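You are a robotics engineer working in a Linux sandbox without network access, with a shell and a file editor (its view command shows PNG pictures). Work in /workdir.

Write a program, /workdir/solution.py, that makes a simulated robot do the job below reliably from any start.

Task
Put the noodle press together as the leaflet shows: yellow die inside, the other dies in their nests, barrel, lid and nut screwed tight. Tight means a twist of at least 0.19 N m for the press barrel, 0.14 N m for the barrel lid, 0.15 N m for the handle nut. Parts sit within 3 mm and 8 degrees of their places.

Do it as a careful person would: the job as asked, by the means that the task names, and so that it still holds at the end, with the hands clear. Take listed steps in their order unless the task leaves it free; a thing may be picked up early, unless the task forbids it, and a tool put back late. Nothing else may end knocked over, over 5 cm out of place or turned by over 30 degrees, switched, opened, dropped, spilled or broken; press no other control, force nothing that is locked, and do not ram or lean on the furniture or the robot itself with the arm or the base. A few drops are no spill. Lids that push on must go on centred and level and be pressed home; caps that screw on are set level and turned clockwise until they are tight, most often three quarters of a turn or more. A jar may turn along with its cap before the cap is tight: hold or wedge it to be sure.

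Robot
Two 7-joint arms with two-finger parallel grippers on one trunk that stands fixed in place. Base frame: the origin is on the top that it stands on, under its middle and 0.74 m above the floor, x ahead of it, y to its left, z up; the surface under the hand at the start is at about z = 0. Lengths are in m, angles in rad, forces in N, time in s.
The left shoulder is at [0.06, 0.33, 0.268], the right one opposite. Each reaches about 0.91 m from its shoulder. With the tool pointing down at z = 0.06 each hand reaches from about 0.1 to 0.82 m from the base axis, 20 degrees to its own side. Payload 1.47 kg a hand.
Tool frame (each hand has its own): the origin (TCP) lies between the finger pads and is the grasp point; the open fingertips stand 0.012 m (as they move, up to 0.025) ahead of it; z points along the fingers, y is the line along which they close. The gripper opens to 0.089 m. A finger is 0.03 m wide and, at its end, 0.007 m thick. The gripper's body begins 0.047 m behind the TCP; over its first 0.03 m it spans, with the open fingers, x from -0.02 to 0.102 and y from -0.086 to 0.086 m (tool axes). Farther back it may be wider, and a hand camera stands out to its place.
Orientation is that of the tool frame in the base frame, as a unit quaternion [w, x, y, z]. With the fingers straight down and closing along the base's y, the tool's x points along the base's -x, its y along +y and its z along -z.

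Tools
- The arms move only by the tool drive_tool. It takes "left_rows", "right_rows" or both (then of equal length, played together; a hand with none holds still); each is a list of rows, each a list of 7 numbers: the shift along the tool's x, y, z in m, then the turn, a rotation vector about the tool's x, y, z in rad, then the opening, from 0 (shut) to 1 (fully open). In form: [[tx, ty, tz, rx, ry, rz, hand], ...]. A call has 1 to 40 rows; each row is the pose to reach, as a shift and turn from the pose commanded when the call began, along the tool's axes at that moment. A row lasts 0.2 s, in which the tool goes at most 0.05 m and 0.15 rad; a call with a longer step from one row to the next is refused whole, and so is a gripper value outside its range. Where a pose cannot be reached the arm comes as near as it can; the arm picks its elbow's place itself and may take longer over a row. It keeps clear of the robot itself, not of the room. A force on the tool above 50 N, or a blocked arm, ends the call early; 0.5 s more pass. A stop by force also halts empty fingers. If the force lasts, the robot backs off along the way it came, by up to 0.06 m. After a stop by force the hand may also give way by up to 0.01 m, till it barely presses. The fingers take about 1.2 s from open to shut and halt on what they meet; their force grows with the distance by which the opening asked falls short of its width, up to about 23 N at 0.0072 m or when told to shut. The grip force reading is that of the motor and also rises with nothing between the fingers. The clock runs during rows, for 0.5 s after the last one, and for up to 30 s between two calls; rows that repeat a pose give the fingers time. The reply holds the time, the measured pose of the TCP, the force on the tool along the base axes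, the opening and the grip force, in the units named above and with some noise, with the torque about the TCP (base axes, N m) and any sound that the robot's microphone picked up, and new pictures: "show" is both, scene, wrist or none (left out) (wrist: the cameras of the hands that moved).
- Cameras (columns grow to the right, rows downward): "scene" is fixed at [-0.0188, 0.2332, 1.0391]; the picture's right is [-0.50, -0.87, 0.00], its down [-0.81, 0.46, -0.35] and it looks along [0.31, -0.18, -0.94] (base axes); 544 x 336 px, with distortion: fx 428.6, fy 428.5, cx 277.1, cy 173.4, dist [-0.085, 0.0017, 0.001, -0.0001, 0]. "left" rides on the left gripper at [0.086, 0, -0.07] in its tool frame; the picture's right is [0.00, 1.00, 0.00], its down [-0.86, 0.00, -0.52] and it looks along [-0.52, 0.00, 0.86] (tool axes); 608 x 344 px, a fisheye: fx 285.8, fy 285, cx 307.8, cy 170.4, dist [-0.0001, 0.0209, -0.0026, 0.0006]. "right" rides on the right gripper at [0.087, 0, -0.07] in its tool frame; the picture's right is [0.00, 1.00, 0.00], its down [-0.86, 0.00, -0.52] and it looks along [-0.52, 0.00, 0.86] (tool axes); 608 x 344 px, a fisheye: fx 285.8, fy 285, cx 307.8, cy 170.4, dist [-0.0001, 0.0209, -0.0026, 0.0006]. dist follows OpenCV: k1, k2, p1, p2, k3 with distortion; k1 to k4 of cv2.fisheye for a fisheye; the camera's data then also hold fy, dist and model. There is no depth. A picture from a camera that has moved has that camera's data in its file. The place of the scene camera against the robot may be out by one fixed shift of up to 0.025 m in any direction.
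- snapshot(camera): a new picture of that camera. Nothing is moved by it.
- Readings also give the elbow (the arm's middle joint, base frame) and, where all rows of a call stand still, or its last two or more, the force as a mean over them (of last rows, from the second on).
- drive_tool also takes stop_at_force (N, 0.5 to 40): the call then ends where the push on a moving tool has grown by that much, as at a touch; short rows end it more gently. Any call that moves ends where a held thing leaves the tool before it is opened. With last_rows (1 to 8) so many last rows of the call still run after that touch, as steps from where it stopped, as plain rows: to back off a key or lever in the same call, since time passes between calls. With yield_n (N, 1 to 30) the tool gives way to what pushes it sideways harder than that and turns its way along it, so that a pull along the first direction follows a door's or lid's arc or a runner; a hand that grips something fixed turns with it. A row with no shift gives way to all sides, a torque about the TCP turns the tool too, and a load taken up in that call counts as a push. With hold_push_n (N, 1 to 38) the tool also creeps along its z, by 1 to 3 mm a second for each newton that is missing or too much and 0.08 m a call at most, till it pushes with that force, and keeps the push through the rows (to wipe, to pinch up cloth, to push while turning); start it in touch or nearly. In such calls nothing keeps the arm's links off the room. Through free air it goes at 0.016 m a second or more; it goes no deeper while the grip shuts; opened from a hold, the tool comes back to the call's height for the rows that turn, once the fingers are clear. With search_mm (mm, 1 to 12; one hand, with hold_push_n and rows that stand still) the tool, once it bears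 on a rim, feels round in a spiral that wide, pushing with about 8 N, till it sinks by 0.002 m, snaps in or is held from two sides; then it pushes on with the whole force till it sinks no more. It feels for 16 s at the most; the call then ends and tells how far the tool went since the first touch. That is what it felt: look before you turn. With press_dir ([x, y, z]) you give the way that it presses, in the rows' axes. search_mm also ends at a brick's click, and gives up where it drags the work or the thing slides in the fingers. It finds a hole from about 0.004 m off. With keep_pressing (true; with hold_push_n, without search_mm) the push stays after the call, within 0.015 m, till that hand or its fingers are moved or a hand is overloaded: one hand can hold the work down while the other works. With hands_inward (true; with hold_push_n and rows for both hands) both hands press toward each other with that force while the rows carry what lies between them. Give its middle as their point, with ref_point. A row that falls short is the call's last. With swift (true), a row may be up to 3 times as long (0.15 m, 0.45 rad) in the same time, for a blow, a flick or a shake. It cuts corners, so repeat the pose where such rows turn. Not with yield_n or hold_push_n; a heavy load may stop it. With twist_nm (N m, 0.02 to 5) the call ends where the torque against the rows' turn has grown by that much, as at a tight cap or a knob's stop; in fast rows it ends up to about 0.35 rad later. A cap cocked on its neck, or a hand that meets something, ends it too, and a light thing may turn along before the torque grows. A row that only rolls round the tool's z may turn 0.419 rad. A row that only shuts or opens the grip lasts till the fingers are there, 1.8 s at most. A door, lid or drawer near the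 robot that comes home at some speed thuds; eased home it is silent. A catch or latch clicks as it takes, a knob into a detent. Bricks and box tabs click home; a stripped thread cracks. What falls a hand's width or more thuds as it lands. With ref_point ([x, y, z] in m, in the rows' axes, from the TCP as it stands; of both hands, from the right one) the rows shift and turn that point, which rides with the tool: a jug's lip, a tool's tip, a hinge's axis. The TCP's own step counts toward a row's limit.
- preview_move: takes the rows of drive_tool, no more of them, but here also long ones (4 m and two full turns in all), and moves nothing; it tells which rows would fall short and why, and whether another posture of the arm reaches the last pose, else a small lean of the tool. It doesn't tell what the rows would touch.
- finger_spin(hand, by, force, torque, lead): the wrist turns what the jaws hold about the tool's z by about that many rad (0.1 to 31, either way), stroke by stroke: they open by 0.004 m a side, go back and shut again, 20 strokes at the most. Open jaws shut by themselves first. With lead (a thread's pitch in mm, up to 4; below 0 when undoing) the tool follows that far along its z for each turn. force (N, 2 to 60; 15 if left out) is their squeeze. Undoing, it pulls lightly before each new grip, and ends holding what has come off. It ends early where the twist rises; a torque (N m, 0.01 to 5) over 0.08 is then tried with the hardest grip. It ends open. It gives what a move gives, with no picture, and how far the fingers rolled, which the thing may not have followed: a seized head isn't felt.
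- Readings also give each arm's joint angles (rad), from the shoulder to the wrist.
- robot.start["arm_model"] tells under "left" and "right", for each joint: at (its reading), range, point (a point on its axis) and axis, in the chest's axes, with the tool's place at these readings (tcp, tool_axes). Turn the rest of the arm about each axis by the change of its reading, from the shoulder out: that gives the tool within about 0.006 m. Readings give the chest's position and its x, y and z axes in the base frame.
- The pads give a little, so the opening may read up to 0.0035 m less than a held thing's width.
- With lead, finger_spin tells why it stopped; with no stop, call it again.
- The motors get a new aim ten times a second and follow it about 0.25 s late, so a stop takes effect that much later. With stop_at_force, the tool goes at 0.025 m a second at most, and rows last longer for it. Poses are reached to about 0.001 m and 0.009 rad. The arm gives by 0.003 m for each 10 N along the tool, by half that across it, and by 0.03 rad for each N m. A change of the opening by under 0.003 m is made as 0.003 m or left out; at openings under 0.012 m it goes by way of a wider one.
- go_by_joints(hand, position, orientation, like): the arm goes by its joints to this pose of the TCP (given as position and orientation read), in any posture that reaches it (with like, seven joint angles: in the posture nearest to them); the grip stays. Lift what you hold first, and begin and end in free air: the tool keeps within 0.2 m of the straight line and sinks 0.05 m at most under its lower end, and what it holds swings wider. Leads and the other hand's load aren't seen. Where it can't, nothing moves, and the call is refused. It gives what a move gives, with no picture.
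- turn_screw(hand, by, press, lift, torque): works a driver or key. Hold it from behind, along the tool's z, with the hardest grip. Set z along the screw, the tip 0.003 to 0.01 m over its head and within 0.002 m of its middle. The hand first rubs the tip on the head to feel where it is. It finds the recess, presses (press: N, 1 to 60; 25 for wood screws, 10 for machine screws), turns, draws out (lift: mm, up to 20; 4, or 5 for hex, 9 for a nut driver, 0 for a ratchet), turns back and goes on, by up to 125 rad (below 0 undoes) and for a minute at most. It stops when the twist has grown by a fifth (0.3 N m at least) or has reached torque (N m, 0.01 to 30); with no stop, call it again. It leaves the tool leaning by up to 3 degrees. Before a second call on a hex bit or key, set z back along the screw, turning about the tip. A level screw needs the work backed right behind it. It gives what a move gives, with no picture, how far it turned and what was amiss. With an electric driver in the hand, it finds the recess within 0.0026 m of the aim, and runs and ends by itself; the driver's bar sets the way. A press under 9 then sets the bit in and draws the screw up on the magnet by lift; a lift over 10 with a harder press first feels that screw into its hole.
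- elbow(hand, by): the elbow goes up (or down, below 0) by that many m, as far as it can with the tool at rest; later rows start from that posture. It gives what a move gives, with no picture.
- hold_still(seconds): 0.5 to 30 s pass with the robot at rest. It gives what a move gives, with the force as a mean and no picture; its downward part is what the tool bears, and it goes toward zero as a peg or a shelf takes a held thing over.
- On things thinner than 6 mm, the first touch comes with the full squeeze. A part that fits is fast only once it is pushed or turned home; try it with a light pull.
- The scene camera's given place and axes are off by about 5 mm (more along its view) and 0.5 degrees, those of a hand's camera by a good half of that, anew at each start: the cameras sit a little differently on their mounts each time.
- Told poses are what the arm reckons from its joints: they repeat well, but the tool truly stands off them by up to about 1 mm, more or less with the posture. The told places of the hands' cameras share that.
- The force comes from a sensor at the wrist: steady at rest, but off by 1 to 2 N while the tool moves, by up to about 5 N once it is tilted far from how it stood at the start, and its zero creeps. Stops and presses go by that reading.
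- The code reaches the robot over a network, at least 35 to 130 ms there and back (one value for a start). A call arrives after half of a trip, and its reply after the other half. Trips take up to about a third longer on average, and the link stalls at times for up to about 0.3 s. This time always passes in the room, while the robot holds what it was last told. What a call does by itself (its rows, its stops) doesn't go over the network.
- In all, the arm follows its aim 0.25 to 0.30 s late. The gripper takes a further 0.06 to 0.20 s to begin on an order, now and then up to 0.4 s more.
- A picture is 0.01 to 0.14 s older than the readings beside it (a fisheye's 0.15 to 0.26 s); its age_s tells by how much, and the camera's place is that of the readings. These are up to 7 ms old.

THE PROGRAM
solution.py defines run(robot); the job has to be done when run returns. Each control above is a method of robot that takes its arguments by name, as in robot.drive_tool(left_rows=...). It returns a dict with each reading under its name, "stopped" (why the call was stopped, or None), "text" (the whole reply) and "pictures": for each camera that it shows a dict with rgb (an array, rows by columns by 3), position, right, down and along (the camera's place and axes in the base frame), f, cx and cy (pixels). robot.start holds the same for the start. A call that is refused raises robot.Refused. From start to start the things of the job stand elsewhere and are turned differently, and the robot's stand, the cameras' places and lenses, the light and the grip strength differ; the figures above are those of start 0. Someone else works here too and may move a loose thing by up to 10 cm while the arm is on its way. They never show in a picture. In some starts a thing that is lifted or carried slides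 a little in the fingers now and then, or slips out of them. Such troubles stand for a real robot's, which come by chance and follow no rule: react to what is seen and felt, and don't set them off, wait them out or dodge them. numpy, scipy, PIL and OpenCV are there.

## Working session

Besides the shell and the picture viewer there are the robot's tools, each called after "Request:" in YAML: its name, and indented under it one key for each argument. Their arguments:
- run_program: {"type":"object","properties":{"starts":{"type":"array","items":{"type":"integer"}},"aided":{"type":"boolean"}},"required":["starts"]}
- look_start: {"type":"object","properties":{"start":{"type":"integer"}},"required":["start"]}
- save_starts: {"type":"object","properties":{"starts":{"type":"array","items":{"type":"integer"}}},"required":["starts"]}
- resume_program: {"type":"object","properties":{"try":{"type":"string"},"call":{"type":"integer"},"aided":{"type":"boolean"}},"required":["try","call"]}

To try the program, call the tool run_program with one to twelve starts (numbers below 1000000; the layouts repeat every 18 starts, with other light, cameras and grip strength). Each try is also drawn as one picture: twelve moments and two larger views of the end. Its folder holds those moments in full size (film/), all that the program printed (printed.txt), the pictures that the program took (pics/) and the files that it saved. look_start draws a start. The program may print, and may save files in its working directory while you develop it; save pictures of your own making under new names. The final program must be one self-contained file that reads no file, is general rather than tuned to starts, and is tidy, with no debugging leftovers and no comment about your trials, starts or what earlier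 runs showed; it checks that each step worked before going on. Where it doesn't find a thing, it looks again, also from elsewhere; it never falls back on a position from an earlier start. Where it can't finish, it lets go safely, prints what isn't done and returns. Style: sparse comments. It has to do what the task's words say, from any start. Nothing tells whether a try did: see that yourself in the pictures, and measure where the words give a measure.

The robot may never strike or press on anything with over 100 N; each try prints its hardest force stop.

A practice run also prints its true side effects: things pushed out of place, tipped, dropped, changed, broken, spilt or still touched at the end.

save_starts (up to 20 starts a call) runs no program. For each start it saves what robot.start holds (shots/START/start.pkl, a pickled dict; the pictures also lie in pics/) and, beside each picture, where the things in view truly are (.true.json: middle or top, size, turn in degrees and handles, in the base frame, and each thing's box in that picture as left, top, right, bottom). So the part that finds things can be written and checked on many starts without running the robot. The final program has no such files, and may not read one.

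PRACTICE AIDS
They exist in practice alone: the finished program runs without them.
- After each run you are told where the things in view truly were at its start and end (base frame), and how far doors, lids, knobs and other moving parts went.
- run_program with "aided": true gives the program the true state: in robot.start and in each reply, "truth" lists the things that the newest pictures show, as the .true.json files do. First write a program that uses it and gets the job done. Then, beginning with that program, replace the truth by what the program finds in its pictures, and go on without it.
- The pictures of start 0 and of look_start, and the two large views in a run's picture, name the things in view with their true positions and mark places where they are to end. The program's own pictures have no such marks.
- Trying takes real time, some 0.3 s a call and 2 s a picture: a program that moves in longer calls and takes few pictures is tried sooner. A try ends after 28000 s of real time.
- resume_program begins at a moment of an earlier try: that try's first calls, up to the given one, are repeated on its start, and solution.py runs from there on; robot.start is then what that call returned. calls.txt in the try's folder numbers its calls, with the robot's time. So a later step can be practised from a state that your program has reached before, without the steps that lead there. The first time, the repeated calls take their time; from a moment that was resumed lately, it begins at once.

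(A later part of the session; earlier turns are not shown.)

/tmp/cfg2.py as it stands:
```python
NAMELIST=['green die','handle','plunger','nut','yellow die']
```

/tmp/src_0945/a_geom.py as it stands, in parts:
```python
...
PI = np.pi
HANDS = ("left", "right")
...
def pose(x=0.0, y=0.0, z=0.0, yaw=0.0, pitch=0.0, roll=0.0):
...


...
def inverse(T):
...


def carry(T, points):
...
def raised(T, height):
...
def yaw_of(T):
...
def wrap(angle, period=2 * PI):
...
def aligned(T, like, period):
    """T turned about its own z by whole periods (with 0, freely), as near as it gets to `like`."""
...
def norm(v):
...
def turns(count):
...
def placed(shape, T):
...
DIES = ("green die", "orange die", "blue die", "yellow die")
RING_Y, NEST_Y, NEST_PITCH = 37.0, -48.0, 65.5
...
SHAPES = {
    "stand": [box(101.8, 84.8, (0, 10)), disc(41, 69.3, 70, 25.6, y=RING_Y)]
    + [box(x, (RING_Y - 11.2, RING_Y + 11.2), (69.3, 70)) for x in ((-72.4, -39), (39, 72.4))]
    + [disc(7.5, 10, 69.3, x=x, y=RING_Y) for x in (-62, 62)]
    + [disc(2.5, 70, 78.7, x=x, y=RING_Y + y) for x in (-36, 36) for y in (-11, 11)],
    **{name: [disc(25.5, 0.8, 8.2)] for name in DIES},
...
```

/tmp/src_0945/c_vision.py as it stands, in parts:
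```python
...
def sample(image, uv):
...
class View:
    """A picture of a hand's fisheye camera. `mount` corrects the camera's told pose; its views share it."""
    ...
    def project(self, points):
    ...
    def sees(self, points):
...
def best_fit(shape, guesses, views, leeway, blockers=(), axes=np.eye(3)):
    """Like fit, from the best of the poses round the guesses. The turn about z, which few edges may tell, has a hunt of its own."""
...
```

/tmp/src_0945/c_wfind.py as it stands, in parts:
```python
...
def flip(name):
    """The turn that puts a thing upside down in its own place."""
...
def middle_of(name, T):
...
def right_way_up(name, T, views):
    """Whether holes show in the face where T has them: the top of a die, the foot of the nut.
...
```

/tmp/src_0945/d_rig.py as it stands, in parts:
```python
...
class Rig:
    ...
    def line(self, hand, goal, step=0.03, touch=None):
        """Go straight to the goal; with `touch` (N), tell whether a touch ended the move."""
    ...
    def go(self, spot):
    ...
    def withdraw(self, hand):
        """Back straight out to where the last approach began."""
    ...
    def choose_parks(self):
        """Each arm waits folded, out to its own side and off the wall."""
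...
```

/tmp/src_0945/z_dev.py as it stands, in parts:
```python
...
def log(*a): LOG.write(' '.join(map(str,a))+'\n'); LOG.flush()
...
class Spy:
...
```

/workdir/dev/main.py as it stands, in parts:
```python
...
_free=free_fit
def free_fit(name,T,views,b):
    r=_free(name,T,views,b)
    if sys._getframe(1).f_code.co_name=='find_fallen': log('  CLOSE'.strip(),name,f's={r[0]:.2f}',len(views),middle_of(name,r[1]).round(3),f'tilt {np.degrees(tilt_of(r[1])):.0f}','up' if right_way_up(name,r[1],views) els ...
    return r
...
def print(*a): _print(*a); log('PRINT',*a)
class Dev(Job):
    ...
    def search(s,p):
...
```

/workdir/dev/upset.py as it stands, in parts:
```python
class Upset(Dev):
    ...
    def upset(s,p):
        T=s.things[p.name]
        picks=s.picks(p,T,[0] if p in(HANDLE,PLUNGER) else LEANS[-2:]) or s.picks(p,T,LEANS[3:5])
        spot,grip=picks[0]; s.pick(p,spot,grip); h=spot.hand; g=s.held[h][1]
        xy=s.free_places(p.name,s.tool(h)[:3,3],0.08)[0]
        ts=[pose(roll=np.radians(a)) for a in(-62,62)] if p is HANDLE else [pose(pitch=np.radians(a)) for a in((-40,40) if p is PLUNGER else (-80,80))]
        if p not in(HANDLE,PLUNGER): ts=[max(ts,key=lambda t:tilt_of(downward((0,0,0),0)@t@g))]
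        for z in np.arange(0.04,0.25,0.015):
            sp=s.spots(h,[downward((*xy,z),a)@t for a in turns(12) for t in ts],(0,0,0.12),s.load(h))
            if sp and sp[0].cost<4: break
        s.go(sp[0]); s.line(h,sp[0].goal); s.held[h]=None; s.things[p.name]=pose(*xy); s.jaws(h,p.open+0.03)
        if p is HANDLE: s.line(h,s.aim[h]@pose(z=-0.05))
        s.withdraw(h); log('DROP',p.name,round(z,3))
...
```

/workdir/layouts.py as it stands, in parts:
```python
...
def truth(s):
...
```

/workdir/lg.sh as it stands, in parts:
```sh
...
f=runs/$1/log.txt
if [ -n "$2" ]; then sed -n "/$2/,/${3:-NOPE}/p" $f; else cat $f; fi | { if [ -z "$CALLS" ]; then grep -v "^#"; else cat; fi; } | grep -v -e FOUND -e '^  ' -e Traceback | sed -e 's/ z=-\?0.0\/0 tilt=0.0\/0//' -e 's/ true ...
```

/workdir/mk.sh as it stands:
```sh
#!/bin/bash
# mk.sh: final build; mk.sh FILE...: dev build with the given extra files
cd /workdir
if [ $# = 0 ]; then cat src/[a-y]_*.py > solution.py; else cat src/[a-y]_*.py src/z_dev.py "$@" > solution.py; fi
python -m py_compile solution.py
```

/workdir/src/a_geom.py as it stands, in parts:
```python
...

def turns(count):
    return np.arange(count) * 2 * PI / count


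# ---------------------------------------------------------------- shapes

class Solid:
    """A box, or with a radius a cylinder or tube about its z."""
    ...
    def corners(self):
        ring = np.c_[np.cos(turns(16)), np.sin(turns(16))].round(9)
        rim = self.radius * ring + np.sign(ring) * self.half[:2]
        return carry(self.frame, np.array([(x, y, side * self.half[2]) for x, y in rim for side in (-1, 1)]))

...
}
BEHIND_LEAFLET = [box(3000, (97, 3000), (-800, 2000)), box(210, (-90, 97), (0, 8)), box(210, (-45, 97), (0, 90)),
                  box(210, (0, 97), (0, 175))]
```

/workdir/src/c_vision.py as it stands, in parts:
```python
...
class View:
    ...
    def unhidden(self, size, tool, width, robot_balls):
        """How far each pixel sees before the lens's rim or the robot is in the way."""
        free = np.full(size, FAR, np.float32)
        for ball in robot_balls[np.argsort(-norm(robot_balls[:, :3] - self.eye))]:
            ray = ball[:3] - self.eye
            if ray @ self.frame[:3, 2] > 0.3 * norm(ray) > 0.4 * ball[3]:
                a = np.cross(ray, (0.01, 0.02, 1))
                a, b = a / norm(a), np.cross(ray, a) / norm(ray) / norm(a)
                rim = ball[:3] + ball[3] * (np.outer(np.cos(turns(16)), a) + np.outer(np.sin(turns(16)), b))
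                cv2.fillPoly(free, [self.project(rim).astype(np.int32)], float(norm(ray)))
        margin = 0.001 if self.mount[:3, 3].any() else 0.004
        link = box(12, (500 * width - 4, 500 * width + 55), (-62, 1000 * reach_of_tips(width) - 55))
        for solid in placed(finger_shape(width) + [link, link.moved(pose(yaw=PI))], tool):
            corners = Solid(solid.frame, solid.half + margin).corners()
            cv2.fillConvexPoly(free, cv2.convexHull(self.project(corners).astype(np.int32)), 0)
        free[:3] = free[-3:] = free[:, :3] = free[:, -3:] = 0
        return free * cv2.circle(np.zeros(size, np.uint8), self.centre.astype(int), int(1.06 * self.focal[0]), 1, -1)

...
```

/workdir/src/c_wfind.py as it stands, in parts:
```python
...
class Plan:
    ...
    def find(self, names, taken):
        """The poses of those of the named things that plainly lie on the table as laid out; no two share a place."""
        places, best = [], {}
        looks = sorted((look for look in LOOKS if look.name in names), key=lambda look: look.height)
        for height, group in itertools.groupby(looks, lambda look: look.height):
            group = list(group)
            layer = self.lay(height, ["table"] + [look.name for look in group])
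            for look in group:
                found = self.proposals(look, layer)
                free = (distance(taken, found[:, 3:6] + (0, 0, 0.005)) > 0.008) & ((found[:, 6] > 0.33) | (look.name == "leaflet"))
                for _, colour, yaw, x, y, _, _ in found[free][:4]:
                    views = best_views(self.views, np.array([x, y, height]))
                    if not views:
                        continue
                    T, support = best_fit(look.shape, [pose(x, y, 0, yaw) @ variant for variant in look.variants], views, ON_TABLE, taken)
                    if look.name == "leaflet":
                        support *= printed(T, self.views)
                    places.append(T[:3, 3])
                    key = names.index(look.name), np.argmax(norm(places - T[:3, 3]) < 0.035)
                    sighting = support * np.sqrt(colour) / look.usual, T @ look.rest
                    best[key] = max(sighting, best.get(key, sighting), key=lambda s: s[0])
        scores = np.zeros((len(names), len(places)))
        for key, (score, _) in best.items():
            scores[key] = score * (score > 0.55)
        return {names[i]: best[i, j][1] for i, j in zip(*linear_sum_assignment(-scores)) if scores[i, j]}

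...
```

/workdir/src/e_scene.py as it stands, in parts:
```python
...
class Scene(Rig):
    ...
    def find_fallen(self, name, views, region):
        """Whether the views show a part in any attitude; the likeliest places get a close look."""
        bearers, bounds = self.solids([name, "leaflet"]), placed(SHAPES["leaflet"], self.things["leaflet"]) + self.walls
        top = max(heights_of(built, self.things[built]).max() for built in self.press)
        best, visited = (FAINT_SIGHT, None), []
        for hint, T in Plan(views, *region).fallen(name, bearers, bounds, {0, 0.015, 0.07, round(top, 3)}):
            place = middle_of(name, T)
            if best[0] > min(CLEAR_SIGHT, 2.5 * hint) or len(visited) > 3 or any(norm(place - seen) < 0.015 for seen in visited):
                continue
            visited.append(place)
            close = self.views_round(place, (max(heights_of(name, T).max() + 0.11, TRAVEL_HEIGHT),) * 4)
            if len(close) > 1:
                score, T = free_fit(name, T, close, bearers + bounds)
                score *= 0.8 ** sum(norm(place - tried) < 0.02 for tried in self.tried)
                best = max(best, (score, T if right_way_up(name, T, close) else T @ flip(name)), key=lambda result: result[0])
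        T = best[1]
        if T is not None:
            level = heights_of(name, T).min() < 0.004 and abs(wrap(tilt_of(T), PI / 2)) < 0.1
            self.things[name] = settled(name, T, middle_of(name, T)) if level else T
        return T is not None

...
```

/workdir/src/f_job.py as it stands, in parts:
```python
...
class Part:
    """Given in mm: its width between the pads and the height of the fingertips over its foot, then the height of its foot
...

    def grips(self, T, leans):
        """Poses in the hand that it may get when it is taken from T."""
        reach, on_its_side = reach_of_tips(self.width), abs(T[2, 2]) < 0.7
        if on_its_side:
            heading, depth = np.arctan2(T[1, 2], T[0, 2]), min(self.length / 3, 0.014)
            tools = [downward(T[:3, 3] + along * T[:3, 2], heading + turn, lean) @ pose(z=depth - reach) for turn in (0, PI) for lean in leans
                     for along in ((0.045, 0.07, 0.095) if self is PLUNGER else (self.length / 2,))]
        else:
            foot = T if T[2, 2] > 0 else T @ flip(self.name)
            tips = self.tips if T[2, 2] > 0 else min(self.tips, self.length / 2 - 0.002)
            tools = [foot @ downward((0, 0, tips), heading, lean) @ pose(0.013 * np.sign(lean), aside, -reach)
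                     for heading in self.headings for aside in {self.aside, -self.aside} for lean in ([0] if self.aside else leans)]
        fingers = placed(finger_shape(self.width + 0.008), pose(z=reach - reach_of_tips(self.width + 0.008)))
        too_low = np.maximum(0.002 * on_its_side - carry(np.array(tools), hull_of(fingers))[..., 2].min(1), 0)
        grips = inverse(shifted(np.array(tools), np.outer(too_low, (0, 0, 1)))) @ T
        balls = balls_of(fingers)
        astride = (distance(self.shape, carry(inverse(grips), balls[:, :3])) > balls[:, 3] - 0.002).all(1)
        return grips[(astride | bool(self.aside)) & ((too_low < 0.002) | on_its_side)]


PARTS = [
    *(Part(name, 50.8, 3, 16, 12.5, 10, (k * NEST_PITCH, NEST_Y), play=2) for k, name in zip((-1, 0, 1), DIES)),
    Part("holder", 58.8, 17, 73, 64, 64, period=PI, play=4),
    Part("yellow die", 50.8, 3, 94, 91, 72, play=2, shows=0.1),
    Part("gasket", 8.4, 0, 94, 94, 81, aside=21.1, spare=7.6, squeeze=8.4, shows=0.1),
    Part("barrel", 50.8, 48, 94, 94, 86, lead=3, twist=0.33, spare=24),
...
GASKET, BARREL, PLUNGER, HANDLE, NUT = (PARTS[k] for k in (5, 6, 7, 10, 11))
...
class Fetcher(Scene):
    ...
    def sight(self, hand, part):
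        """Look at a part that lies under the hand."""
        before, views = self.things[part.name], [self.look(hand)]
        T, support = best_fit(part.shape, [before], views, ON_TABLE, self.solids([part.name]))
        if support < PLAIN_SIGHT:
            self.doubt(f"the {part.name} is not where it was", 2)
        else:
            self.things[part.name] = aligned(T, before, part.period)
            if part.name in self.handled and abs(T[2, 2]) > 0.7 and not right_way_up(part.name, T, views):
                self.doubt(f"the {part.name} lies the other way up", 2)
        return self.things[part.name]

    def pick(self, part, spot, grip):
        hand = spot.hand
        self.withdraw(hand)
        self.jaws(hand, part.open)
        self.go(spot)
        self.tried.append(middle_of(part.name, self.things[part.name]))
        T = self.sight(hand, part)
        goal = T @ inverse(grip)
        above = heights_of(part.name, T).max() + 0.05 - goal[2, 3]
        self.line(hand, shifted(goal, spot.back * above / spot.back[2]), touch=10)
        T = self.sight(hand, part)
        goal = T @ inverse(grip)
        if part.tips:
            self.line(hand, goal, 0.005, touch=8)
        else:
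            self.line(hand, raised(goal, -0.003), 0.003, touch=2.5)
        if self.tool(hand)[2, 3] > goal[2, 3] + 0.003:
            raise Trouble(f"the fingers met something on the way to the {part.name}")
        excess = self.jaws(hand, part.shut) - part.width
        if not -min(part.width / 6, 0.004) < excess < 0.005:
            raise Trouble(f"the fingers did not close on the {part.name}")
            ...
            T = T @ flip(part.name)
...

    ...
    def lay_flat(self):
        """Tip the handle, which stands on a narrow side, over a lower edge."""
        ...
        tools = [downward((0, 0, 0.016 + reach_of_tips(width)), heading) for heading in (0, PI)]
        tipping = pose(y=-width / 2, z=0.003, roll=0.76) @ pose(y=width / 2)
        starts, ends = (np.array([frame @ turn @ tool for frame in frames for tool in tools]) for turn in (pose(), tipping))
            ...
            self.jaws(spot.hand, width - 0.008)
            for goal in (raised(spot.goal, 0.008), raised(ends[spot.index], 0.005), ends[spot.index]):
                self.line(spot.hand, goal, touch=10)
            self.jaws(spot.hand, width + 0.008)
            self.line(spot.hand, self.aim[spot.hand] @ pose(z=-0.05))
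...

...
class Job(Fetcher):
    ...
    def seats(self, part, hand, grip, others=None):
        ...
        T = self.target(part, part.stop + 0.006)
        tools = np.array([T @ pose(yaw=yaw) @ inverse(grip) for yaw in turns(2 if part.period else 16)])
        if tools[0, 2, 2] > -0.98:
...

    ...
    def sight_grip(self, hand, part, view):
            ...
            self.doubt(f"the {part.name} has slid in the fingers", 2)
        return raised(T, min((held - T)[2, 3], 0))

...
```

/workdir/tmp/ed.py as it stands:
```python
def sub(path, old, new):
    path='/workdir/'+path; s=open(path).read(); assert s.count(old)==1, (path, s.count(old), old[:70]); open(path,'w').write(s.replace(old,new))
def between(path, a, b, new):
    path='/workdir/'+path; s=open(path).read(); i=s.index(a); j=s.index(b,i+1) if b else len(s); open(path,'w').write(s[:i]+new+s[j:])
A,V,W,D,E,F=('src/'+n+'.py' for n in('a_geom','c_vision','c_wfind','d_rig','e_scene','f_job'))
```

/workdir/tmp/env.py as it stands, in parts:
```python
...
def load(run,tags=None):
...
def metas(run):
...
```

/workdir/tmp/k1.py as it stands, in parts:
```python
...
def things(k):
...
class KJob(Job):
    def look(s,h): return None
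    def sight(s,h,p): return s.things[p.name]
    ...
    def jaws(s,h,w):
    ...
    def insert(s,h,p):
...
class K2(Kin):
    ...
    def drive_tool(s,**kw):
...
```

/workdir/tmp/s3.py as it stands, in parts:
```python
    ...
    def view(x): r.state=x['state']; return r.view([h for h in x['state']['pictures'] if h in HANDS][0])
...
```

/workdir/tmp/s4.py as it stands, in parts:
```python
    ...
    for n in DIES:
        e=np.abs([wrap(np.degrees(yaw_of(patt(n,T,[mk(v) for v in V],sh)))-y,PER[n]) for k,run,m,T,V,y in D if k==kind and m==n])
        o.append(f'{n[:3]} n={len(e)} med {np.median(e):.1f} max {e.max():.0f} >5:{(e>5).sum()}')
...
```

```bash
cd /workdir && python - <<'E'
exec(open('tmp/ed.py').read())
sub(A,'''def turns(count):
    return np.arange(count) * 2 * PI / count
''','''def turns(count):
    return np.arange(count) * 2 * PI / count


def ring(count):
    return np.c_[np.cos(turns(count)), np.sin(turns(count))].round(9)
''')
sub(A,'''        ring = np.c_[np.cos(turns(16)), np.sin(turns(16))].round(9)
        rim = self.radius * ring + np.sign(ring) * self.half[:2]
''','''        rim = self.radius * ring(16) + np.sign(ring(16)) * self.half[:2]
''')
sub(A,'''BEHIND_LEAFLET = [''','''HOLES = {
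    "green die": list(itertools.product((-9, -3, 3, 9), range(-12, 13, 6))),
    "orange die": 12 * ring(7),
    "blue die": list(itertools.product(range(-12, 13, 4), (-9, 0, 9))),
    "yellow die": np.vstack([5 * k * ring(6 * k) for k in (1, 2, 3)]),
}
BEHIND_LEAFLET = [''')
sub(V,'''                a = np.cross(ray, (0.01, 0.02, 1))
                a, b = a / norm(a), np.cross(ray, a) / norm(ray) / norm(a)
                rim = ball[:3] + ball[3] * (np.outer(np.cos(turns(16)), a) + np.outer(np.sin(turns(16)), b))
''','''                rim = ball[:3] + ball[3] * ring(16) @ np.linalg.svd(ray[None])[2][1:]
''')
sub(W,'''def free_fit(name''','''def patterned(name, T, views):
    """T, turned so that the holes of a die lie where the views are darkest."""
    if name not in HOLES or not views:
        return T
    poses = np.array([T @ pose(yaw=yaw) for yaw in turns(180)])
    shifts = np.array(list(itertools.product((-1, 0, 1), (-1, 0, 1), [0]))) / 1000
    points = carry(poses, np.insert(HOLES[name], 2, 9, 1) / 1000) + shifts[:, None, None]
    greys = [np.log(sample(view.image, view.project(points)).mean(-1) + 0.05).mean(-1).min(0) for view in views]
    return poses[np.sum(greys, 0).argmin()]


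def free_fit(name''')
sub(W,'''support * np.sqrt(colour) / look.usual, T @ look.rest
''','''support * np.sqrt(colour) / look.usual, patterned(look.name, T @ look.rest, views)
''')
sub(E,'''                best = max(best, (score, T if right_way_up(name, T, close) else T @ flip(name)), key=lambda result: result[0])
''','''                if score > best[0]:
                    best = score, patterned(name, T if right_way_up(name, T, close) else T @ flip(name), close)
''')
sub(F,'''    def grips(self, T, leans):''','''    def like(self, T, model):
        """T, turned as near to the model as leaves the outline the same."""
        return aligned(T, model, 0 if self.name in DIES else self.period)

    def grips(self, T, leans):''')
sub(F,'''    *(Part(name, 50.8, 3, 16, 12.5, 10, (k * NEST_PITCH, NEST_Y), play=2) for k, name in zip((-1, 0, 1), DIES)),
''','''    Part("green die", 50.8, 3, 16, 12.5, 10, (-NEST_PITCH, NEST_Y), period=PI, play=2),
    Part("orange die", 50.8, 3, 16, 12.5, 10, (0, NEST_Y), period=2 * PI / 7, play=2),
    Part("blue die", 50.8, 3, 16, 12.5, 10, (NEST_PITCH, NEST_Y), period=PI, play=2),
''')
sub(F,'''94, 91, 72, play=2''','''94, 91, 72, period=PI / 3, play=2''')
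sub(F,'''aligned(T, before, part.period)
''','''patterned(part.name, T, views)
''')
sub(F,'''        before, views = self.things[part.name], [self.look(hand)]
        T, support = best_fit(part.shape, [before], views,''','''        views = [self.look(hand)]
        T, support = best_fit(part.shape, [self.things[part.name]], views,''')
sub(F,'''        hand = spot.hand
        self.withdraw(hand)
        self.jaws(hand, part.open)
        self.go(spot)
        self.tried.append(middle_of(part.name, self.things[part.name]))
        T = self.sight(hand, part)
        goal = T @ inverse(grip)
''','''        hand, planned = spot.hand, self.things[part.name]
        self.withdraw(hand)
        self.jaws(hand, part.open)
        self.go(spot)
        self.tried.append(middle_of(part.name, planned))
        T = self.sight(hand, part)
        goal = part.like(T, planned) @ inverse(grip)
''')
sub(F,'''        T = self.sight(hand, part)
        goal = T @ inverse(grip)
        if part.tips''','''        T = self.sight(hand, part)
        goal = part.like(T, planned) @ inverse(grip)
        if part.tips''')
sub(F,'''for yaw in turns(2 if part.period else 16)])''','''for yaw in np.arange(0, 6.2, part.period or PI / 8)])''')
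sub(F,'''        return raised(T, min((held - T)[2, 3], 0))''','''        return raised(part.like(T, held), min((held - T)[2, 3], 0))''')
E
sed -i 's/^for sh in(.*/for sh in([-1,0,1],):/; s/patt(n,T,\[mk(v) for v in V\],sh)/patterned(n,T,[mk(v) for v in V])/' tmp/s4.py; export OMP_NUM_THREADS=1; python tmp/s4.py
(timeout 550 python tmp/k1.py 0 2 4 6 8 10 12 14 16 > /tmp/k1a.txt 2>&1 & timeout 550 python tmp/k1.py 1 3 5 7 9 11 13 15 17 > /tmp/k1b.txt 2>&1; wait); cat /tmp/k1a.txt /tmp/k1b.txt | sed 's/gasket.*//; s/holder[^y]*//'| cut -c1-220
```

```text
3 survey gre n=25 med 0.3 max 89 >5:1 | ora n=25 med 0.5 max 1 >5:0 | blu n=25 med 0.3 max 1 >5:0 | yel n=25 med 0.7 max 2 >5:0
3 far gre n=33 med 0.5 max 2 >5:0 | ora n=27 med 0.7 max 1 >5:0 | blu n=28 med 0.5 max 2 >5:0 | yel n=27 med 0.5 max 2 >5:0
3 near gre n=32 med 0.5 max 30 >5:1 | ora n=26 med 0.7 max 4 >5:0 | blu n=26 med 0.6 max 1 >5:0 | yel n=27 med 0.5 max 2 >5:0
0 61s n=343 green:r0.4 @0.6 orange:r0.3 @1.0 blue:r1.0/22 >0.2[0.37 0.24] blue:r0.3 @0.7 yellow:r0.3 @0.9 
2 70s n=316 green:l0.3 @0.6 orange:r0.5 @1.8 blue:l0.3 @0.6 yellow:l1.1 @0.9 
4 66s n=317 green:l0.3 @0.7 orange:l0.8 @1.0 blue:l0.3 @0.6 yellow:r0.3 @1.2 
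6 71s n=327 green:l0.3 @0.6 orange:l0.4 @1.0 blue:r0.3 @0.7 yellow:r0.3 @0.9 
8 57s n=305 green:l0.5 @0.7 orange:r0.3 @1.1 blue:l0.3 @0.7 yellow:r0.3 @0.9 
10 76s n=305 green:r0.6 @0.6 orange:l0.5 @1.2 blue:l1.0/22 >0.3[0.37 0.45] blue:l0.5 @0.7 yellow:l0.3 @1.0 
12 81s n=304 green:r0.3 @0.7 orange:l0.4 @1.0 blue:l0.3 @0.6 yellow:l0.4 @0.9 
1 88s n=311 green:r0.3 @0.8 orange:l0.3 @1.1 blue:r0.4 @0.7 yellow:l0.5 @0.9 
3 58s n=325 green:r0.4 @0.6 orange:r1.1/22 >0.3[ 0.16 -0.  ] orange:r0.5 @1.0 blue:l0.3 @1.1 yellow:r0.3 @0.9 
5 76s n=369 green:l0.4 @0.7 orange:r0.3 @1.0 blue:r0.3 @0.7 yellow:l0.3 @1.0 
7 52s n=289 green:l0.7 @0.7 orange:l0.8 @1.1 blue:r0.3 @0.7 yellow:r0.3 @1.0 
9 68s n=298 green:l0.3 @0.6 orange:l0.7/22 >0.2[ 0.28 -0.24] orange:l0.3 @1.0 blue:l0.4 @0.6 yellow:r0.3 @0.9 
11 66s n=308 green:l0.3 @0.6 orange:l0.3 @1.0 blue:r0.3 @0.7 yellow:l0.4 @0.9 
```

```bash
cd /workdir && cat > tmp/s5.py <<'E'
exec(open('/workdir/tmp/env.py').read())
PER=dict(zip(DIES,(180,360/7,180,60)))
D=pickle.load(open('tmp/faces.pkl','rb'))
def mk(d): v=View.__new__(View); v.__dict__.update(d); return v
def dents(view,face,half):
    steps=np.arange(-half,half+1)*0.0005
    grey=np.log(sample(view.image,view.project(carry(face,np.dstack(np.meshgrid(steps,steps,0.0))))).mean(2)+0.05)
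    return cv2.morphologyEx(grey,cv2.MORPH_BLACKHAT,np.ones((K,K)))
def patt(name,T,views):
    yaws=turns(180); holes=carry(np.array([pose(yaw=a) for a in yaws]),np.insert(HOLES[name],2,0,1))[...,:2]
    uv=40+2*(holes+np.array(list(itertools.product(SH,SH)))[:,None,None])
    m=sum(np.minimum(sample(dents(v,T@pose(z=0.009),40),uv),CAP).mean(-1).max(0) for v in views)
    return T@pose(yaw=yaws[m.argmax()]), m
for K,CAP,SH in((17,9,(-1,0,1)),(9,9,(-1,0,1)),(9,0.15,(-1,0,1)),(9,9,(-1.5,-.75,0,.75,1.5))):
  for kind in('survey','far','near'):
    o=[]
    for n in DIES:
        e=np.abs([wrap(np.degrees(yaw_of(patt(n,T,[mk(v) for v in V])[0]))-y,PER[n]) for k,run,m,T,V,y in D if k==kind and m==n])
        o.append(f'{n[:3]} med {np.median(e):.1f} max {e.max():.0f} >5:{(e>5).sum()}')
    print(K,CAP,len(SH),kind,' | '.join(o))
E
python tmp/s5.py
```

```text
17 9 3 survey gre med 0.3 max 89 >5:1 | ora med 0.2 max 1 >5:0 | blu med 0.3 max 1 >5:0 | yel med 0.7 max 2 >5:0
17 9 3 far gre med 0.5 max 1 >5:0 | ora med 0.5 max 1 >5:0 | blu med 0.5 max 2 >5:0 | yel med 0.5 max 2 >5:0
17 9 3 near gre med 0.6 max 2 >5:0 | ora med 0.6 max 4 >5:0 | blu med 0.6 max 1 >5:0 | yel med 0.5 max 2 >5:0
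9 9 3 survey gre med 0.3 max 89 >5:1 | ora med 0.2 max 1 >5:0 | blu med 0.3 max 1 >5:0 | yel med 0.7 max 2 >5:0
9 9 3 far gre med 0.5 max 1 >5:0 | ora med 0.5 max 1 >5:0 | blu med 0.5 max 2 >5:0 | yel med 0.5 max 2 >5:0
9 9 3 near gre med 0.6 max 2 >5:0 | ora med 0.7 max 4 >5:0 | blu med 0.6 max 1 >5:0 | yel med 0.5 max 2 >5:0
9 0.15 3 survey gre med 0.3 max 2 >5:0 | ora med 4.1 max 9 >5:6 | blu med 0.5 max 7 >5:1 | yel med 0.9 max 2 >5:0
9 0.15 3 far gre med 2.4 max 4 >5:0 | ora med 8.5 max 11 >5:25 | blu med 2.7 max 5 >5:0 | yel med 2.3 max 4 >5:0
9 0.15 3 near gre med 2.1 max 4 >5:0 | ora med 8.7 max 11 >5:22 | blu med 2.7 max 5 >5:0 | yel med 2.5 max 4 >5:0
9 9 5 survey gre med 0.3 max 89 >5:1 | ora med 0.3 max 1 >5:0 | blu med 0.3 max 1 >5:0 | yel med 0.7 max 2 >5:0
9 9 5 far gre med 0.5 max 1 >5:0 | ora med 0.4 max 1 >5:0 | blu med 0.5 max 2 >5:0 | yel med 0.5 max 2 >5:0
9 9 5 near gre med 0.6 max 2 >5:0 | ora med 0.4 max 1 >5:0 | blu med 0.6 max 1 >5:0 | yel med 0.5 max 2 >5:0
```

```bash
cd /workdir && python - <<'E'
exec(open('tmp/ed.py').read())
between(W,'def right_way_up','def free_fit','''def face_grid(T, half):
    """Points half a millimetre apart, `half` to each side of T's origin."""
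    steps = np.arange(-half, half + 1) * 0.0005
    return carry(T, np.dstack(np.meshgrid(steps, steps, 0.0)))


def darkness(view, grid):
    """How much darker than its surroundings each point is."""
    grey = np.log(sample(view.image, view.project(grid)).mean(2) + 0.05)
    return cv2.morphologyEx(grey, cv2.MORPH_BLACKHAT, np.ones((17, 17)))


def right_way_up(name, T, views):
    """Whether holes show in the face where T has them: the top of a die, the foot of the nut.
    A part with two like faces is taken to have its top up."""
    if name not in (*DIES, "nut"):
        return T[2, 2] > 0 or name not in ("gasket", "buffer ring", "handle")
    votes = 0
    for (face, holed), view in itertools.product(((T, name == "nut"), (T @ flip(name), name != "nut")), views):
        grid, ray = face_grid(face, int(1200 * SHAPES[name][0].radius)), face[:3, 3] - view.eye
        if ray @ face[:3, 2] > 0.3 * norm(ray) and view.sees(grid).all():
            votes += np.clip(np.percentile(darkness(view, grid), 92) - 0.11, -0.05, 0.05) * (1 if holed else -1)
    return votes >= 0


def patterned(name, T, views):
    """T, turned so that the holes of a die lie where the views show them."""
    if name not in HOLES:
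        return T
    turned = np.array([pose(yaw=yaw) for yaw in turns(180)])
    holes = HOLES[name] @ turned[:, :2, :2].transpose(0, 2, 1) + np.array([(0, 0), *ring(8)])[:, None, None]
    merit = sum(sample(darkness(view, face_grid(T @ pose(z=0.009), 40)), 40 + 2 * holes).mean(-1).max(0) for view in views)
    return T @ turned[np.argmax(merit)]


''')
E
python tmp/s4.py; echo "NAMELIST=['handle','handle','nut','nut']" > /tmp/cfg2.py; sed -i 's/s.tool(h)\[:3,3\],0.08)\[0\]/s.tool(h)[:3,3],0.06 if p is HANDLE else 0.03)[0]/' dev/upset.py; ./mk.sh dev/main.py dev/upset.py /tmp/cfg2.py
```

```text
3 survey gre n=25 med 0.3 max 89 >5:1 | ora n=25 med 0.2 max 1 >5:0 | blu n=25 med 0.5 max 2 >5:0 | yel n=25 med 0.6 max 1 >5:0
3 far gre n=33 med 0.5 max 1 >5:0 | ora n=27 med 0.5 max 1 >5:0 | blu n=28 med 0.5 max 2 >5:0 | yel n=27 med 0.5 max 2 >5:0
3 near gre n=32 med 0.6 max 2 >5:0 | ora n=26 med 0.5 max 4 >5:0 | blu n=26 med 0.6 max 1 >5:0 | yel n=27 med 0.5 max 2 >5:0
```

Request:
run_program:
  starts: [13,12]
  aided: true

```text
start 13: the program ran to its end; ended at 1931 s after 821 calls; force stops 0; side effects: none; picture: runs/037_start13/film.png
truly, at the start (base frame, m): press stand middle [0.41, 0.03, 0.04], turned -71.0 degrees; thin noodle die middle [0.243, 0.147, 0.005], turned 163.0 degrees; flat noodle die middle [0.322, 0.266, 0.005], turned 147.0 degrees; thick noodle die middle [0.236, 0.349, 0.005], turned 43.0 degrees; wide noodle die middle [0.426, 0.21, 0.005], turned 107.0 degrees; die holder middle [0.257, 0.552, 0.015], turned 130.0 degrees; barrel gasket middle [0.448, 0.438, 0.017], turned -113.0 degrees; press plunger middle [0.559, -0.301, 0.066], turned 123.0 degrees; buffer ring middle [0.245, -0.046, 0.006],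 turned 55.0 degrees; press handle middle [0.437, -0.397, 0.008], turned -97.0 degrees; press barrel middle [0.464, -0.149, 0.028], turned 14.0 degrees; barrel lid middle [0.221, -0.142, 0.009], turned -41.0 degrees; handle nut middle [0.244, -0.234, 0.009], turned -81.0 degrees; leaflet middle [0.658, 0.039, 0.133], turned -91.0 degrees; wooden rest middle [0.448, 0.438, 0.007], turned -113.0 degrees
truly, at the end (base frame, m): press stand middle [0.41, 0.03, 0.04], turned -71.0 degrees; thin noodle die middle [0.243, 0.147, 0.005], turned 163.0 degrees; flat noodle die middle [0.322, 0.266, 0.005], turned 147.0 degrees; wide noodle die middle [0.426, 0.21, 0.005], turned 107.0 degrees; barrel gasket middle [0.448, 0.438, 0.017], turned -113.0 degrees; press plunger middle [0.559, -0.301, 0.066], turned 123.0 degrees; buffer ring middle [0.245, -0.046, 0.006], turned 55.0 degrees; press handle middle [0.41, -0.416, 0.012], turned -165.0 degrees; press barrel middle [0.464, -0.149, 0.028], turned 14.0 degrees; barrel lid middle [0.221, -0.142, 0.009], turned -41.0 degrees; handle nut middle [0.4, -0.27, 0.009], turned -62.0 degrees
no hand gets at the handle
no hand gets at the handle
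no hand gets at the handle
no hand gets at the handle
no hand gets at the handle
no hand gets at the handle
upset: the handle is not where it was
no hand gets at the handle
no hand gets at the handle
no hand gets at the handle
no hand gets at the handle
no hand gets at the handle
no hand gets at the handle
the fingers met something on the way to the nut
the fingers met something on the way to the nut
not done: green die, orange die, blue die, holder, yellow die, gasket, barrel, plunger, lid, buffer ring, handle, nut

start 12: the program ran to its end; ended at 1198 s after 502 calls; force stops 0; side effects: none; picture: runs/037_start12/film.png
truly, at the start (base frame, m): press stand middle [0.393, -0.198, 0.04], turned 94.0 degrees; thin noodle die middle [0.326, 0.048, 0.005], turned -143.0 degrees; flat noodle die middle [0.446, -0.032, 0.005], turned 132.0 degrees; thick noodle die middle [0.237, -0.042, 0.005], turned 41.0 degrees; wide noodle die middle [0.596, 0.047, 0.005], turned 77.0 degrees; die holder middle [0.149, 0.123, 0.015], turned 167.0 degrees; barrel gasket middle [0.348, 0.153, 0.017], turned -126.0 degrees; press plunger middle [0.327, -0.659, 0.066], turned 63.0 degrees; buffer ring middle [0.51, -0.598, 0.006], turned 28.0 degrees; press handle middle [0.322, -0.446, 0.008], turned -92.0 degrees; press barrel middle [0.454, -0.431, 0.028], turned 34.0 degrees; barrel lid middle [0.221, -0.456, 0.009], turned 121.0 degrees; handle nut middle [0.174, -0.532, 0.009], turned 106.0 degrees; leaflet middle [0.658, -0.247, 0.133], turned -92.0 degrees; wooden rest middle [0.348, 0.153, 0.007], turned -126.0 degrees
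truly, at the end (base frame, m): press stand middle [0.393, -0.198, 0.04], turned 94.0 degrees; thin noodle die middle [0.326, 0.048, 0.005], turned -143.0 degrees; flat noodle die middle [0.446, -0.032, 0.005], turned 132.0 degrees; thick noodle die middle [0.237, -0.042, 0.005], turned 41.0 degrees; wide noodle die middle [0.596, 0.047, 0.005], turned 77.0 degrees; die holder middle [0.149, 0.123, 0.015], turned 167.0 degrees; barrel gasket middle [0.348, 0.153, 0.017], turned -126.0 degrees; press plunger middle [0.327, -0.659, 0.066], turned 63.0 degrees; buffer ring middle [0.51, -0.598, 0.006], turned 28.0 degrees; press handle middle [0.341, -0.541, 0.008], turned -91.0 degrees; press barrel middle [0.454, -0.431, 0.028], turned 34.0 degrees; barrel lid middle [0.221, -0.456, 0.009], turned 121.0 degrees; handle nut middle [0.43, -0.57, 0.009], turned 95.0 degrees
upset: the right arm left its way (None)
upset: the right arm left its way (None)
upset: the nut lies the other way up
not done: green die, orange die, blue die, holder, yellow die, gasket, barrel, plunger, lid, buffer ring, handle, nut
```

```bash
cd /workdir; cat > sl.sh <<'E'
#!/bin/bash
grep -E "^(=====|DROP|SEARCH|PRINT|PUT|PICK|GOT${2:+|$2})" runs/$1/log.txt | grep -v CRASH | sed -e 's/, /,/g' -e 's/ \+/ /g' -e 's/ False$//' -e 's/ z=-\?0.0\/0 tilt=0.0\/0//' | cut -c1-100
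E
chmod +x sl.sh; ./sl.sh 037_start13 | head -12; ./sl.sh 037_start13 | sed -n '/== nut/,$p'; echo; ./sl.sh 037_start12 | grep -v PICK;  sed -n '/^SEARCH handle.*tilt=90/,/^PRINT/p' runs/037_start13/log.txt | sed -n '1,/^PRINT/p' | sed -e 's/, /,/g' -e 's/ q7=.*Tz=[-0-9.]*//' -e "s/'stop_at_force'/sf/" -e 's/ now lies.*//' | cut -c1-150
```

```text
===== handle
PICK handle right 0.5 lean 0
DROP handle 0.055
SEARCH handle err=[0.9,-0.3] yaw=-88/92
PICK handle right 0.7 lean 0
DROP handle 0.055
SEARCH handle err=[0.0,0.0] z=12.5/0 tilt=90.0/90 yaw=-150/-150
PRINT no hand gets at the handle
SEARCH handle err=[0.8,0.3] z=12.2/0 tilt=90.0/90 yaw=30/-150
PRINT no hand gets at the handle
SEARCH handle err=[-0.2,0.1] z=12.1/0 tilt=90.0/90 yaw=-152/-151
PRINT no hand gets at the handle
===== nut
PICK nut left 1.6 lean 52
DROP nut 0.115
SEARCH nut err=[0.4,0.8] z=16.3/0 tilt=180.0/180 yaw=7/-167
PICK nut right 5.1 lean 52
PUT nut 5.2 [ 0.3598 -0.2182 0.0302]
PICK nut left 1.7 lean 52
PUT nut 1.5 [ 0.3882 -0.2582 0.0295]
PICK nut left 0.5 lean 0
GOT nut 0 586
PUT nut 0.5 [ 0.4001 -0.27 0.0349]
===== nut
PICK nut right 1.7 lean 52
DROP nut 0.115
SEARCH nut err=[-0.2,-0.4] z=12.4/-4 tilt=90.0/90 yaw=116/116
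PICK nut right 4.6 lean 0
PRINT the fingers met something on the way to the nut
SEARCH nut err=[0.3,0.0] z=12.6/-4 tilt=90.0/90 yaw=-64/116
PICK nut right 5.0 lean 0
PRINT the fingers met something on the way to the nut
SEARCH nut err=[-0.0,-0.3] z=12.4/-4 tilt=90.0/90 yaw=116/116
PICK nut right 5.4 lean 0
PUT nut 4.9 [ 0.34 -0.24 0.0378]
PICK nut left 1.1 lean 52
PUT nut 1.7 [ 0.3336 -0.1645 0.0295]
PICK nut left 0.4 lean 0
GOT nut 0 808
PUT nut 0.4 [ 0.4003 -0.27 0.0348]
PRINT not done: green die,orange die,blue die,holder,yellow die,gasket,barrel,plunger,lid,buffer rin

===== handle
DROP handle 0.055
SEARCH handle err=[-1.0,0.8] yaw=-85/95
DROP handle 0.055
SEARCH handle err=[-0.6,0.4] yaw=-150/-150
DROP handle 0.055
SEARCH handle err=[-0.9,0.8] yaw=-94/-94
GOT handle 0 172
PUT handle 0.3 [ 0.4 -0.57 0.0336]
===== handle
DROP handle 0.055
SEARCH handle err=[-0.6,0.5] yaw=-114/-114
DROP handle 0.055
SEARCH handle err=[-0.4,0.1] yaw=-88/-88
DROP handle 0.055
SEARCH handle err=[-0.7,1.1] yaw=-86/-86
GOT handle 0 285
PUT handle 0.5 [ 0.34 -0.5404 0.0337]
===== nut
DROP nut 0.115
SEARCH nut err=[-0.3,0.4] z=16.3/0 tilt=180.0/180 yaw=3/116
PUT nut 5.5 [ 0.4514 -0.54 0.0302]
PUT nut 0.6 [ 0.43 -0.5583 0.0258]
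GOT nut 0 373
PUT nut 0.3 [ 0.4301 -0.5699 0.0348]
===== nut
PRINT upset: the right arm left its way (None)
PUT nut 0.6 [ 0.43 -0.5817 0.0357]
SEARCH nut err=[-0.5,0.7] yaw=0/-42
PRINT upset: the right arm left its way (None)
PUT nut 0.9 [ 0.43 -0.5813 0.0352]
SEARCH nut err=[0.0,0.5] yaw=-1/-43
PRINT upset: the nut lies the other way up
SEARCH nut err=[0.1,0.4] yaw=-3/-43
GOT nut 0 494
PUT nut 0.3 [ 0.4301 -0.5701 0.0351]
PRINT not done: green die,orange die,blue die,holder,yellow die,gasket,barrel,plunger,lid,buffer rin
SEARCH handle err=[0.0,0.0] z=12.5/0 tilt=90.0/90 yaw=-150/-150 False
#138 drive r t=330.7 p=[0.3929,-0.3764,0.1497] F=[0.0,0.0,-0.1] w=0.03 g=0.0   
#139 go_by r t=333.8 p=[0.3942,-0.3764,0.1701] F=[-0.2,0.1,-0.4] w=0.03 g=0.1 dq=0.015   
#140 go_by r t=336.7 p=[0.3932,-0.3767,0.1909] F=[0.0,0.2,-0.6] w=0.03 g=0.0 dq=0.029   
#141 drive r t=343.4 p=[0.3933,-0.3769,0.0405] F=[0.1,0.1,-0.3] w=0.03 g=0.0 {sf: 6}  
#142 drive r t=344.9 p=[0.3933,-0.3769,0.0406] F=[-0.3,0.0,-0.4] w=0.016 g=19.8   
#143 drive r t=345.9 p=[0.393,-0.3764,0.0493] F=[0.1,-0.1,-0.8] w=0.016 g=20.1 {sf: 10}  
#144 drive r t=347.9 p=[0.4078,-0.4034,0.0435] F=[0.1,1.2,-0.6] w=0.016 g=19.7 {sf: 10}  
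#145 drive r t=348.8 p=[0.4083,-0.4035,0.0382] F=[-0.1,1.6,-0.7] w=0.016 g=20.3 {sf: 10}  
#146 drive r t=349.8 p=[0.4083,-0.4032,0.0381] F=[0.1,1.5,-0.5] w=0.0236 g=0.1   
#147 drive r t=350.9 p=[0.425,-0.4332,0.0746] F=[0.2,1.7,-0.8] w=0.0236 g=0.1   
#148 drive r t=352.6 p=[0.3922,-0.3765,0.1907] F=[-0.1,1.7,-0.6] w=0.0236 g=0.0   
PRINT no hand gets at the handle
```

```bash
cd /workdir && sed -n 142,146p runs/037_start13/calls.txt; cat > solution.py <<'E'
import numpy as np
def run(robot):
    def step(tag,row):
        r=robot.drive_tool(right_rows=[row],show='both')
        t=[t for t in r['truth'] if t['name']=='press handle']
        print(tag,r['right_position'],r['right_grip_width'],t and (t[0]['centre'],t[0]['tilt'],t[0]['foot_top_z']))
    step('held',[0,0,0,0,0,0,0.008/0.0888])
    step('open',[0,0,0,0,0,0,0.024/0.0888])
    for k in range(3): step('back',[0,0,-0.005,0,0,0,0.024/0.0888])
E
```

```text
142 344.9 s drive_tool
143 345.9 s drive_tool
144 347.9 s drive_tool
145 348.8 s drive_tool
146 349.8 s drive_tool
```

Request:
resume_program:
  try: "037_start13"
  call: 145
  aided: true

```text
start 13: the program ran to its end; ended at 354 s after 5 calls; force stops 0; side effects: none; picture: runs/038_start13/film.png
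truly, at the start (base frame, m): press stand middle [0.41, 0.03, 0.04], turned -71.0 degrees; thin noodle die middle [0.243, 0.147, 0.005], turned 163.0 degrees; flat noodle die middle [0.322, 0.266, 0.005], turned 147.0 degrees; thick noodle die middle [0.236, 0.349, 0.005], turned 43.0 degrees; wide noodle die middle [0.426, 0.21, 0.005], turned 107.0 degrees; die holder middle [0.257, 0.552, 0.015], turned 130.0 degrees; barrel gasket middle [0.448, 0.438, 0.017], turned -113.0 degrees; press plunger middle [0.559, -0.301, 0.066], turned 123.0 degrees; buffer ring middle [0.245, -0.046, 0.006], turned 55.0 degrees; press handle middle [0.437, -0.397, 0.008], turned -97.0 degrees; press barrel middle [0.464, -0.149, 0.028], turned 14.0 degrees; barrel lid middle [0.221, -0.142, 0.009], turned -41.0 degrees; handle nut middle [0.244, -0.234, 0.009], turned -81.0 degrees; leaflet middle [0.658, 0.039, 0.133], turned -91.0 degrees; wooden rest middle [0.448, 0.438, 0.007], turned -113.0 degrees
truly, at the end (base frame, m): press stand middle [0.41, 0.03, 0.04], turned -71.0 degrees; thin noodle die middle [0.243, 0.147, 0.005], turned 163.0 degrees; flat noodle die middle [0.322, 0.266, 0.005], turned 147.0 degrees; thick noodle die middle [0.236, 0.349, 0.005], turned 43.0 degrees; wide noodle die middle [0.426, 0.21, 0.005], turned 107.0 degrees; die holder middle [0.257, 0.552, 0.015], turned 130.0 degrees; barrel gasket middle [0.448, 0.438, 0.017], turned -113.0 degrees; press plunger middle [0.559, -0.301, 0.066], turned 123.0 degrees; buffer ring middle [0.245, -0.046, 0.006], turned 55.0 degrees; press handle middle [0.392, -0.378, 0.012], turned -149.0 degrees; press barrel middle [0.464, -0.149, 0.028], turned 14.0 degrees; barrel lid middle [0.221, -0.142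, 0.009], turned -41.0 degrees; handle nut middle [0.244, -0.234, 0.009], turned -81.0 degrees
held [0.4081, -0.4032, 0.0381] 0.016 ([0.398, -0.386, 0.017], 134, [0.003, 0.032])
open [0.4081, -0.4032, 0.038] 0.0236 ([0.392, -0.378, 0.012], 90, [0.0, 0.024])
back [0.4099, -0.4064, 0.0417] 0.0236 ([0.392, -0.378, 0.012], 90, [0.0, 0.024])
back [0.4115, -0.4092, 0.0452] 0.0236 ([0.392, -0.378, 0.012], 90, [0.0, 0.024])
back [0.4132, -0.4125, 0.0488] 0.0236 ([0.392, -0.378, 0.012], 90, [0.0, 0.024])
```

```bash
cd /workdir && python - <<'E'
exec(open('tmp/ed.py').read())
sub(F,'''            for goal in (raised(spot.goal, 0.008), raised(ends[spot.index], 0.005), ends[spot.index]):
                self.line(spot.hand, goal, touch=10)
''','''            for goal in (spot.goal, ends[spot.index]):
                self.line(spot.hand, raised(goal, 0.006), touch=10)
            self.line(spot.hand, raised(goal, -0.006), 0.002, touch=4)
            self.line(spot.hand, raised(self.aim[spot.hand], -0.001))
''')
sub(F,'roll=0.76','roll=0.82')
E
cat > dev/rs.py <<'E'

def run(robot):
    """resume with the things of an earlier dev try"""
    spy=Spy(robot); spy.g=open('meta.pkl','wb'); st=dict(robot.start); st.setdefault('arm_model',ARM); spy.start=st
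    s=Dev(spy); s.things={n:np.array(T) for n,T in THINGS.items()}; s.press=list(PRESS)
    for h in HANDS: s.mounts[h][:]=MOUNTS[h]
    s.walls=placed(BEHIND_LEAFLET,s.things['leaflet']); s.choose_parks(); s.handled=set(HANDLED)
    s.spread=Delaunay([np.array(T)[:2,3] for T in THINGS0.values()]+[a.base for a in s.arms.values()])
    P={p.name:p for p in PARTS}
    try: resumed(s,P)
    except Exception: print('CRASH',traceback.format_exc()[-600:])
E
cat > rs.sh <<'E'
#!/bin/bash
# rs.sh RUN CALL BODYFILE : build a resume harness from the last note at or before CALL
cd /workdir; python - "$@" <<'P' > /tmp/rs_data.py
import sys; run,call=sys.argv[1],int(sys.argv[2]); exec(open('/workdir/tmp/env.py').read())
M=metas(run); m=[m for m in M if m['n']<=call][-1]; st=pickle.load(open(f'runs/{run}/views.pkl','rb'))
L=lambda d:{n:np.round(T,6).tolist() for n,T in d.items()}
print(f"# {m['meta']} at {m['n']}"); print('ARM=',st['arm_model']); print('THINGS=',L(m['things'])); print('THINGS0=',L(M[0]['things'])); print('MOUNTS=',L(m['mounts'])); print('PRESS=',m['press'])
print('HANDLED=',sorted({x['meta'][6:] for x in M if x['n']<=call and x['meta'].startswith('sight ')}))
P
head -1 /tmp/rs_data.py; ./mk.sh dev/main.py /tmp/rs_data.py dev/rs.py $3
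E
chmod +x rs.sh; cat > /tmp/body.py <<'E'
def resumed(s,P):
    s.lay_flat(); s.search(HANDLE); print(s.robot.truth['handle'])
E
./rs.sh 037_start13 137 /tmp/body.py
```

```text
Traceback (most recent call last):
  File "<stdin>", line 2, in <module>
  File "<string>", line 67, in metas
IndexError: list index out of range
```

Request:
resume_program:
  try: "037_start13"
  call: 137
  aided: true

```text
start 13: the program crashed; ended at 327 s after 0 calls; force stops 0; side effects: none; picture: runs/039_start13/film.png
truly, at the start (base frame, m): press stand middle [0.41, 0.03, 0.04], turned -71.0 degrees; thin noodle die middle [0.243, 0.147, 0.005], turned 163.0 degrees; flat noodle die middle [0.322, 0.266, 0.005], turned 147.0 degrees; thick noodle die middle [0.236, 0.349, 0.005], turned 43.0 degrees; wide noodle die middle [0.426, 0.21, 0.005], turned 107.0 degrees; die holder middle [0.257, 0.552, 0.015], turned 130.0 degrees; barrel gasket middle [0.448, 0.438, 0.017], turned -113.0 degrees; press plunger middle [0.559, -0.301, 0.066], turned 123.0 degrees; buffer ring middle [0.245, -0.046, 0.006], turned 55.0 degrees; press handle middle [0.437, -0.397, 0.008], turned -97.0 degrees; press barrel middle [0.464, -0.149, 0.028], turned 14.0 degrees; barrel lid middle [0.221, -0.142, 0.009], turned -41.0 degrees; handle nut middle [0.244, -0.234, 0.009], turned -81.0 degrees; leaflet middle [0.658, 0.039, 0.133], turned -91.0 degrees; wooden rest middle [0.448, 0.438, 0.007], turned -113.0 degrees
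truly, at the end (base frame, m): press stand middle [0.41, 0.03, 0.04], turned -71.0 degrees; thin noodle die middle [0.243, 0.147, 0.005], turned 163.0 degrees; flat noodle die middle [0.322, 0.266, 0.005], turned 147.0 degrees; thick noodle die middle [0.236, 0.349, 0.005], turned 43.0 degrees; wide noodle die middle [0.426, 0.21, 0.005], turned 107.0 degrees; die holder middle [0.257, 0.552, 0.015], turned 130.0 degrees; barrel gasket middle [0.448, 0.438, 0.017], turned -113.0 degrees; press plunger middle [0.559, -0.301, 0.066], turned 123.0 degrees; buffer ring middle [0.245, -0.046, 0.006], turned 55.0 degrees; press handle middle [0.393, -0.377, 0.012], turned -150.0 degrees; press barrel middle [0.464, -0.149, 0.028], turned 14.0 degrees; barrel lid middle [0.221, -0.142, 0.009], turned -41.0 degrees; handle nut middle [0.244, -0.234, 0.009], turned -81.0 degrees
Traceback (most recent call last):
  File "solution.py", line 1912, in run
    spy=Spy(robot); spy.g=open('meta.pkl','wb'); st=dict(robot.start); st.setdefault('arm_model',ARM); spy.start=st
                                                                                                 ^^^
NameError: name 'ARM' is not defined. Did you mean: 'Arm'?
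```

```bash
cd /workdir && sed -i 's/^import sys; run,call=/import sys; RUN,call=/; s/M=metas(run)/M=metas(RUN)/; s/runs\/{run}\/views/runs\/{RUN}\/views/' rs.sh && ./rs.sh 037_start13 137 /tmp/body.py
```

```text
# searched handle at 137
```

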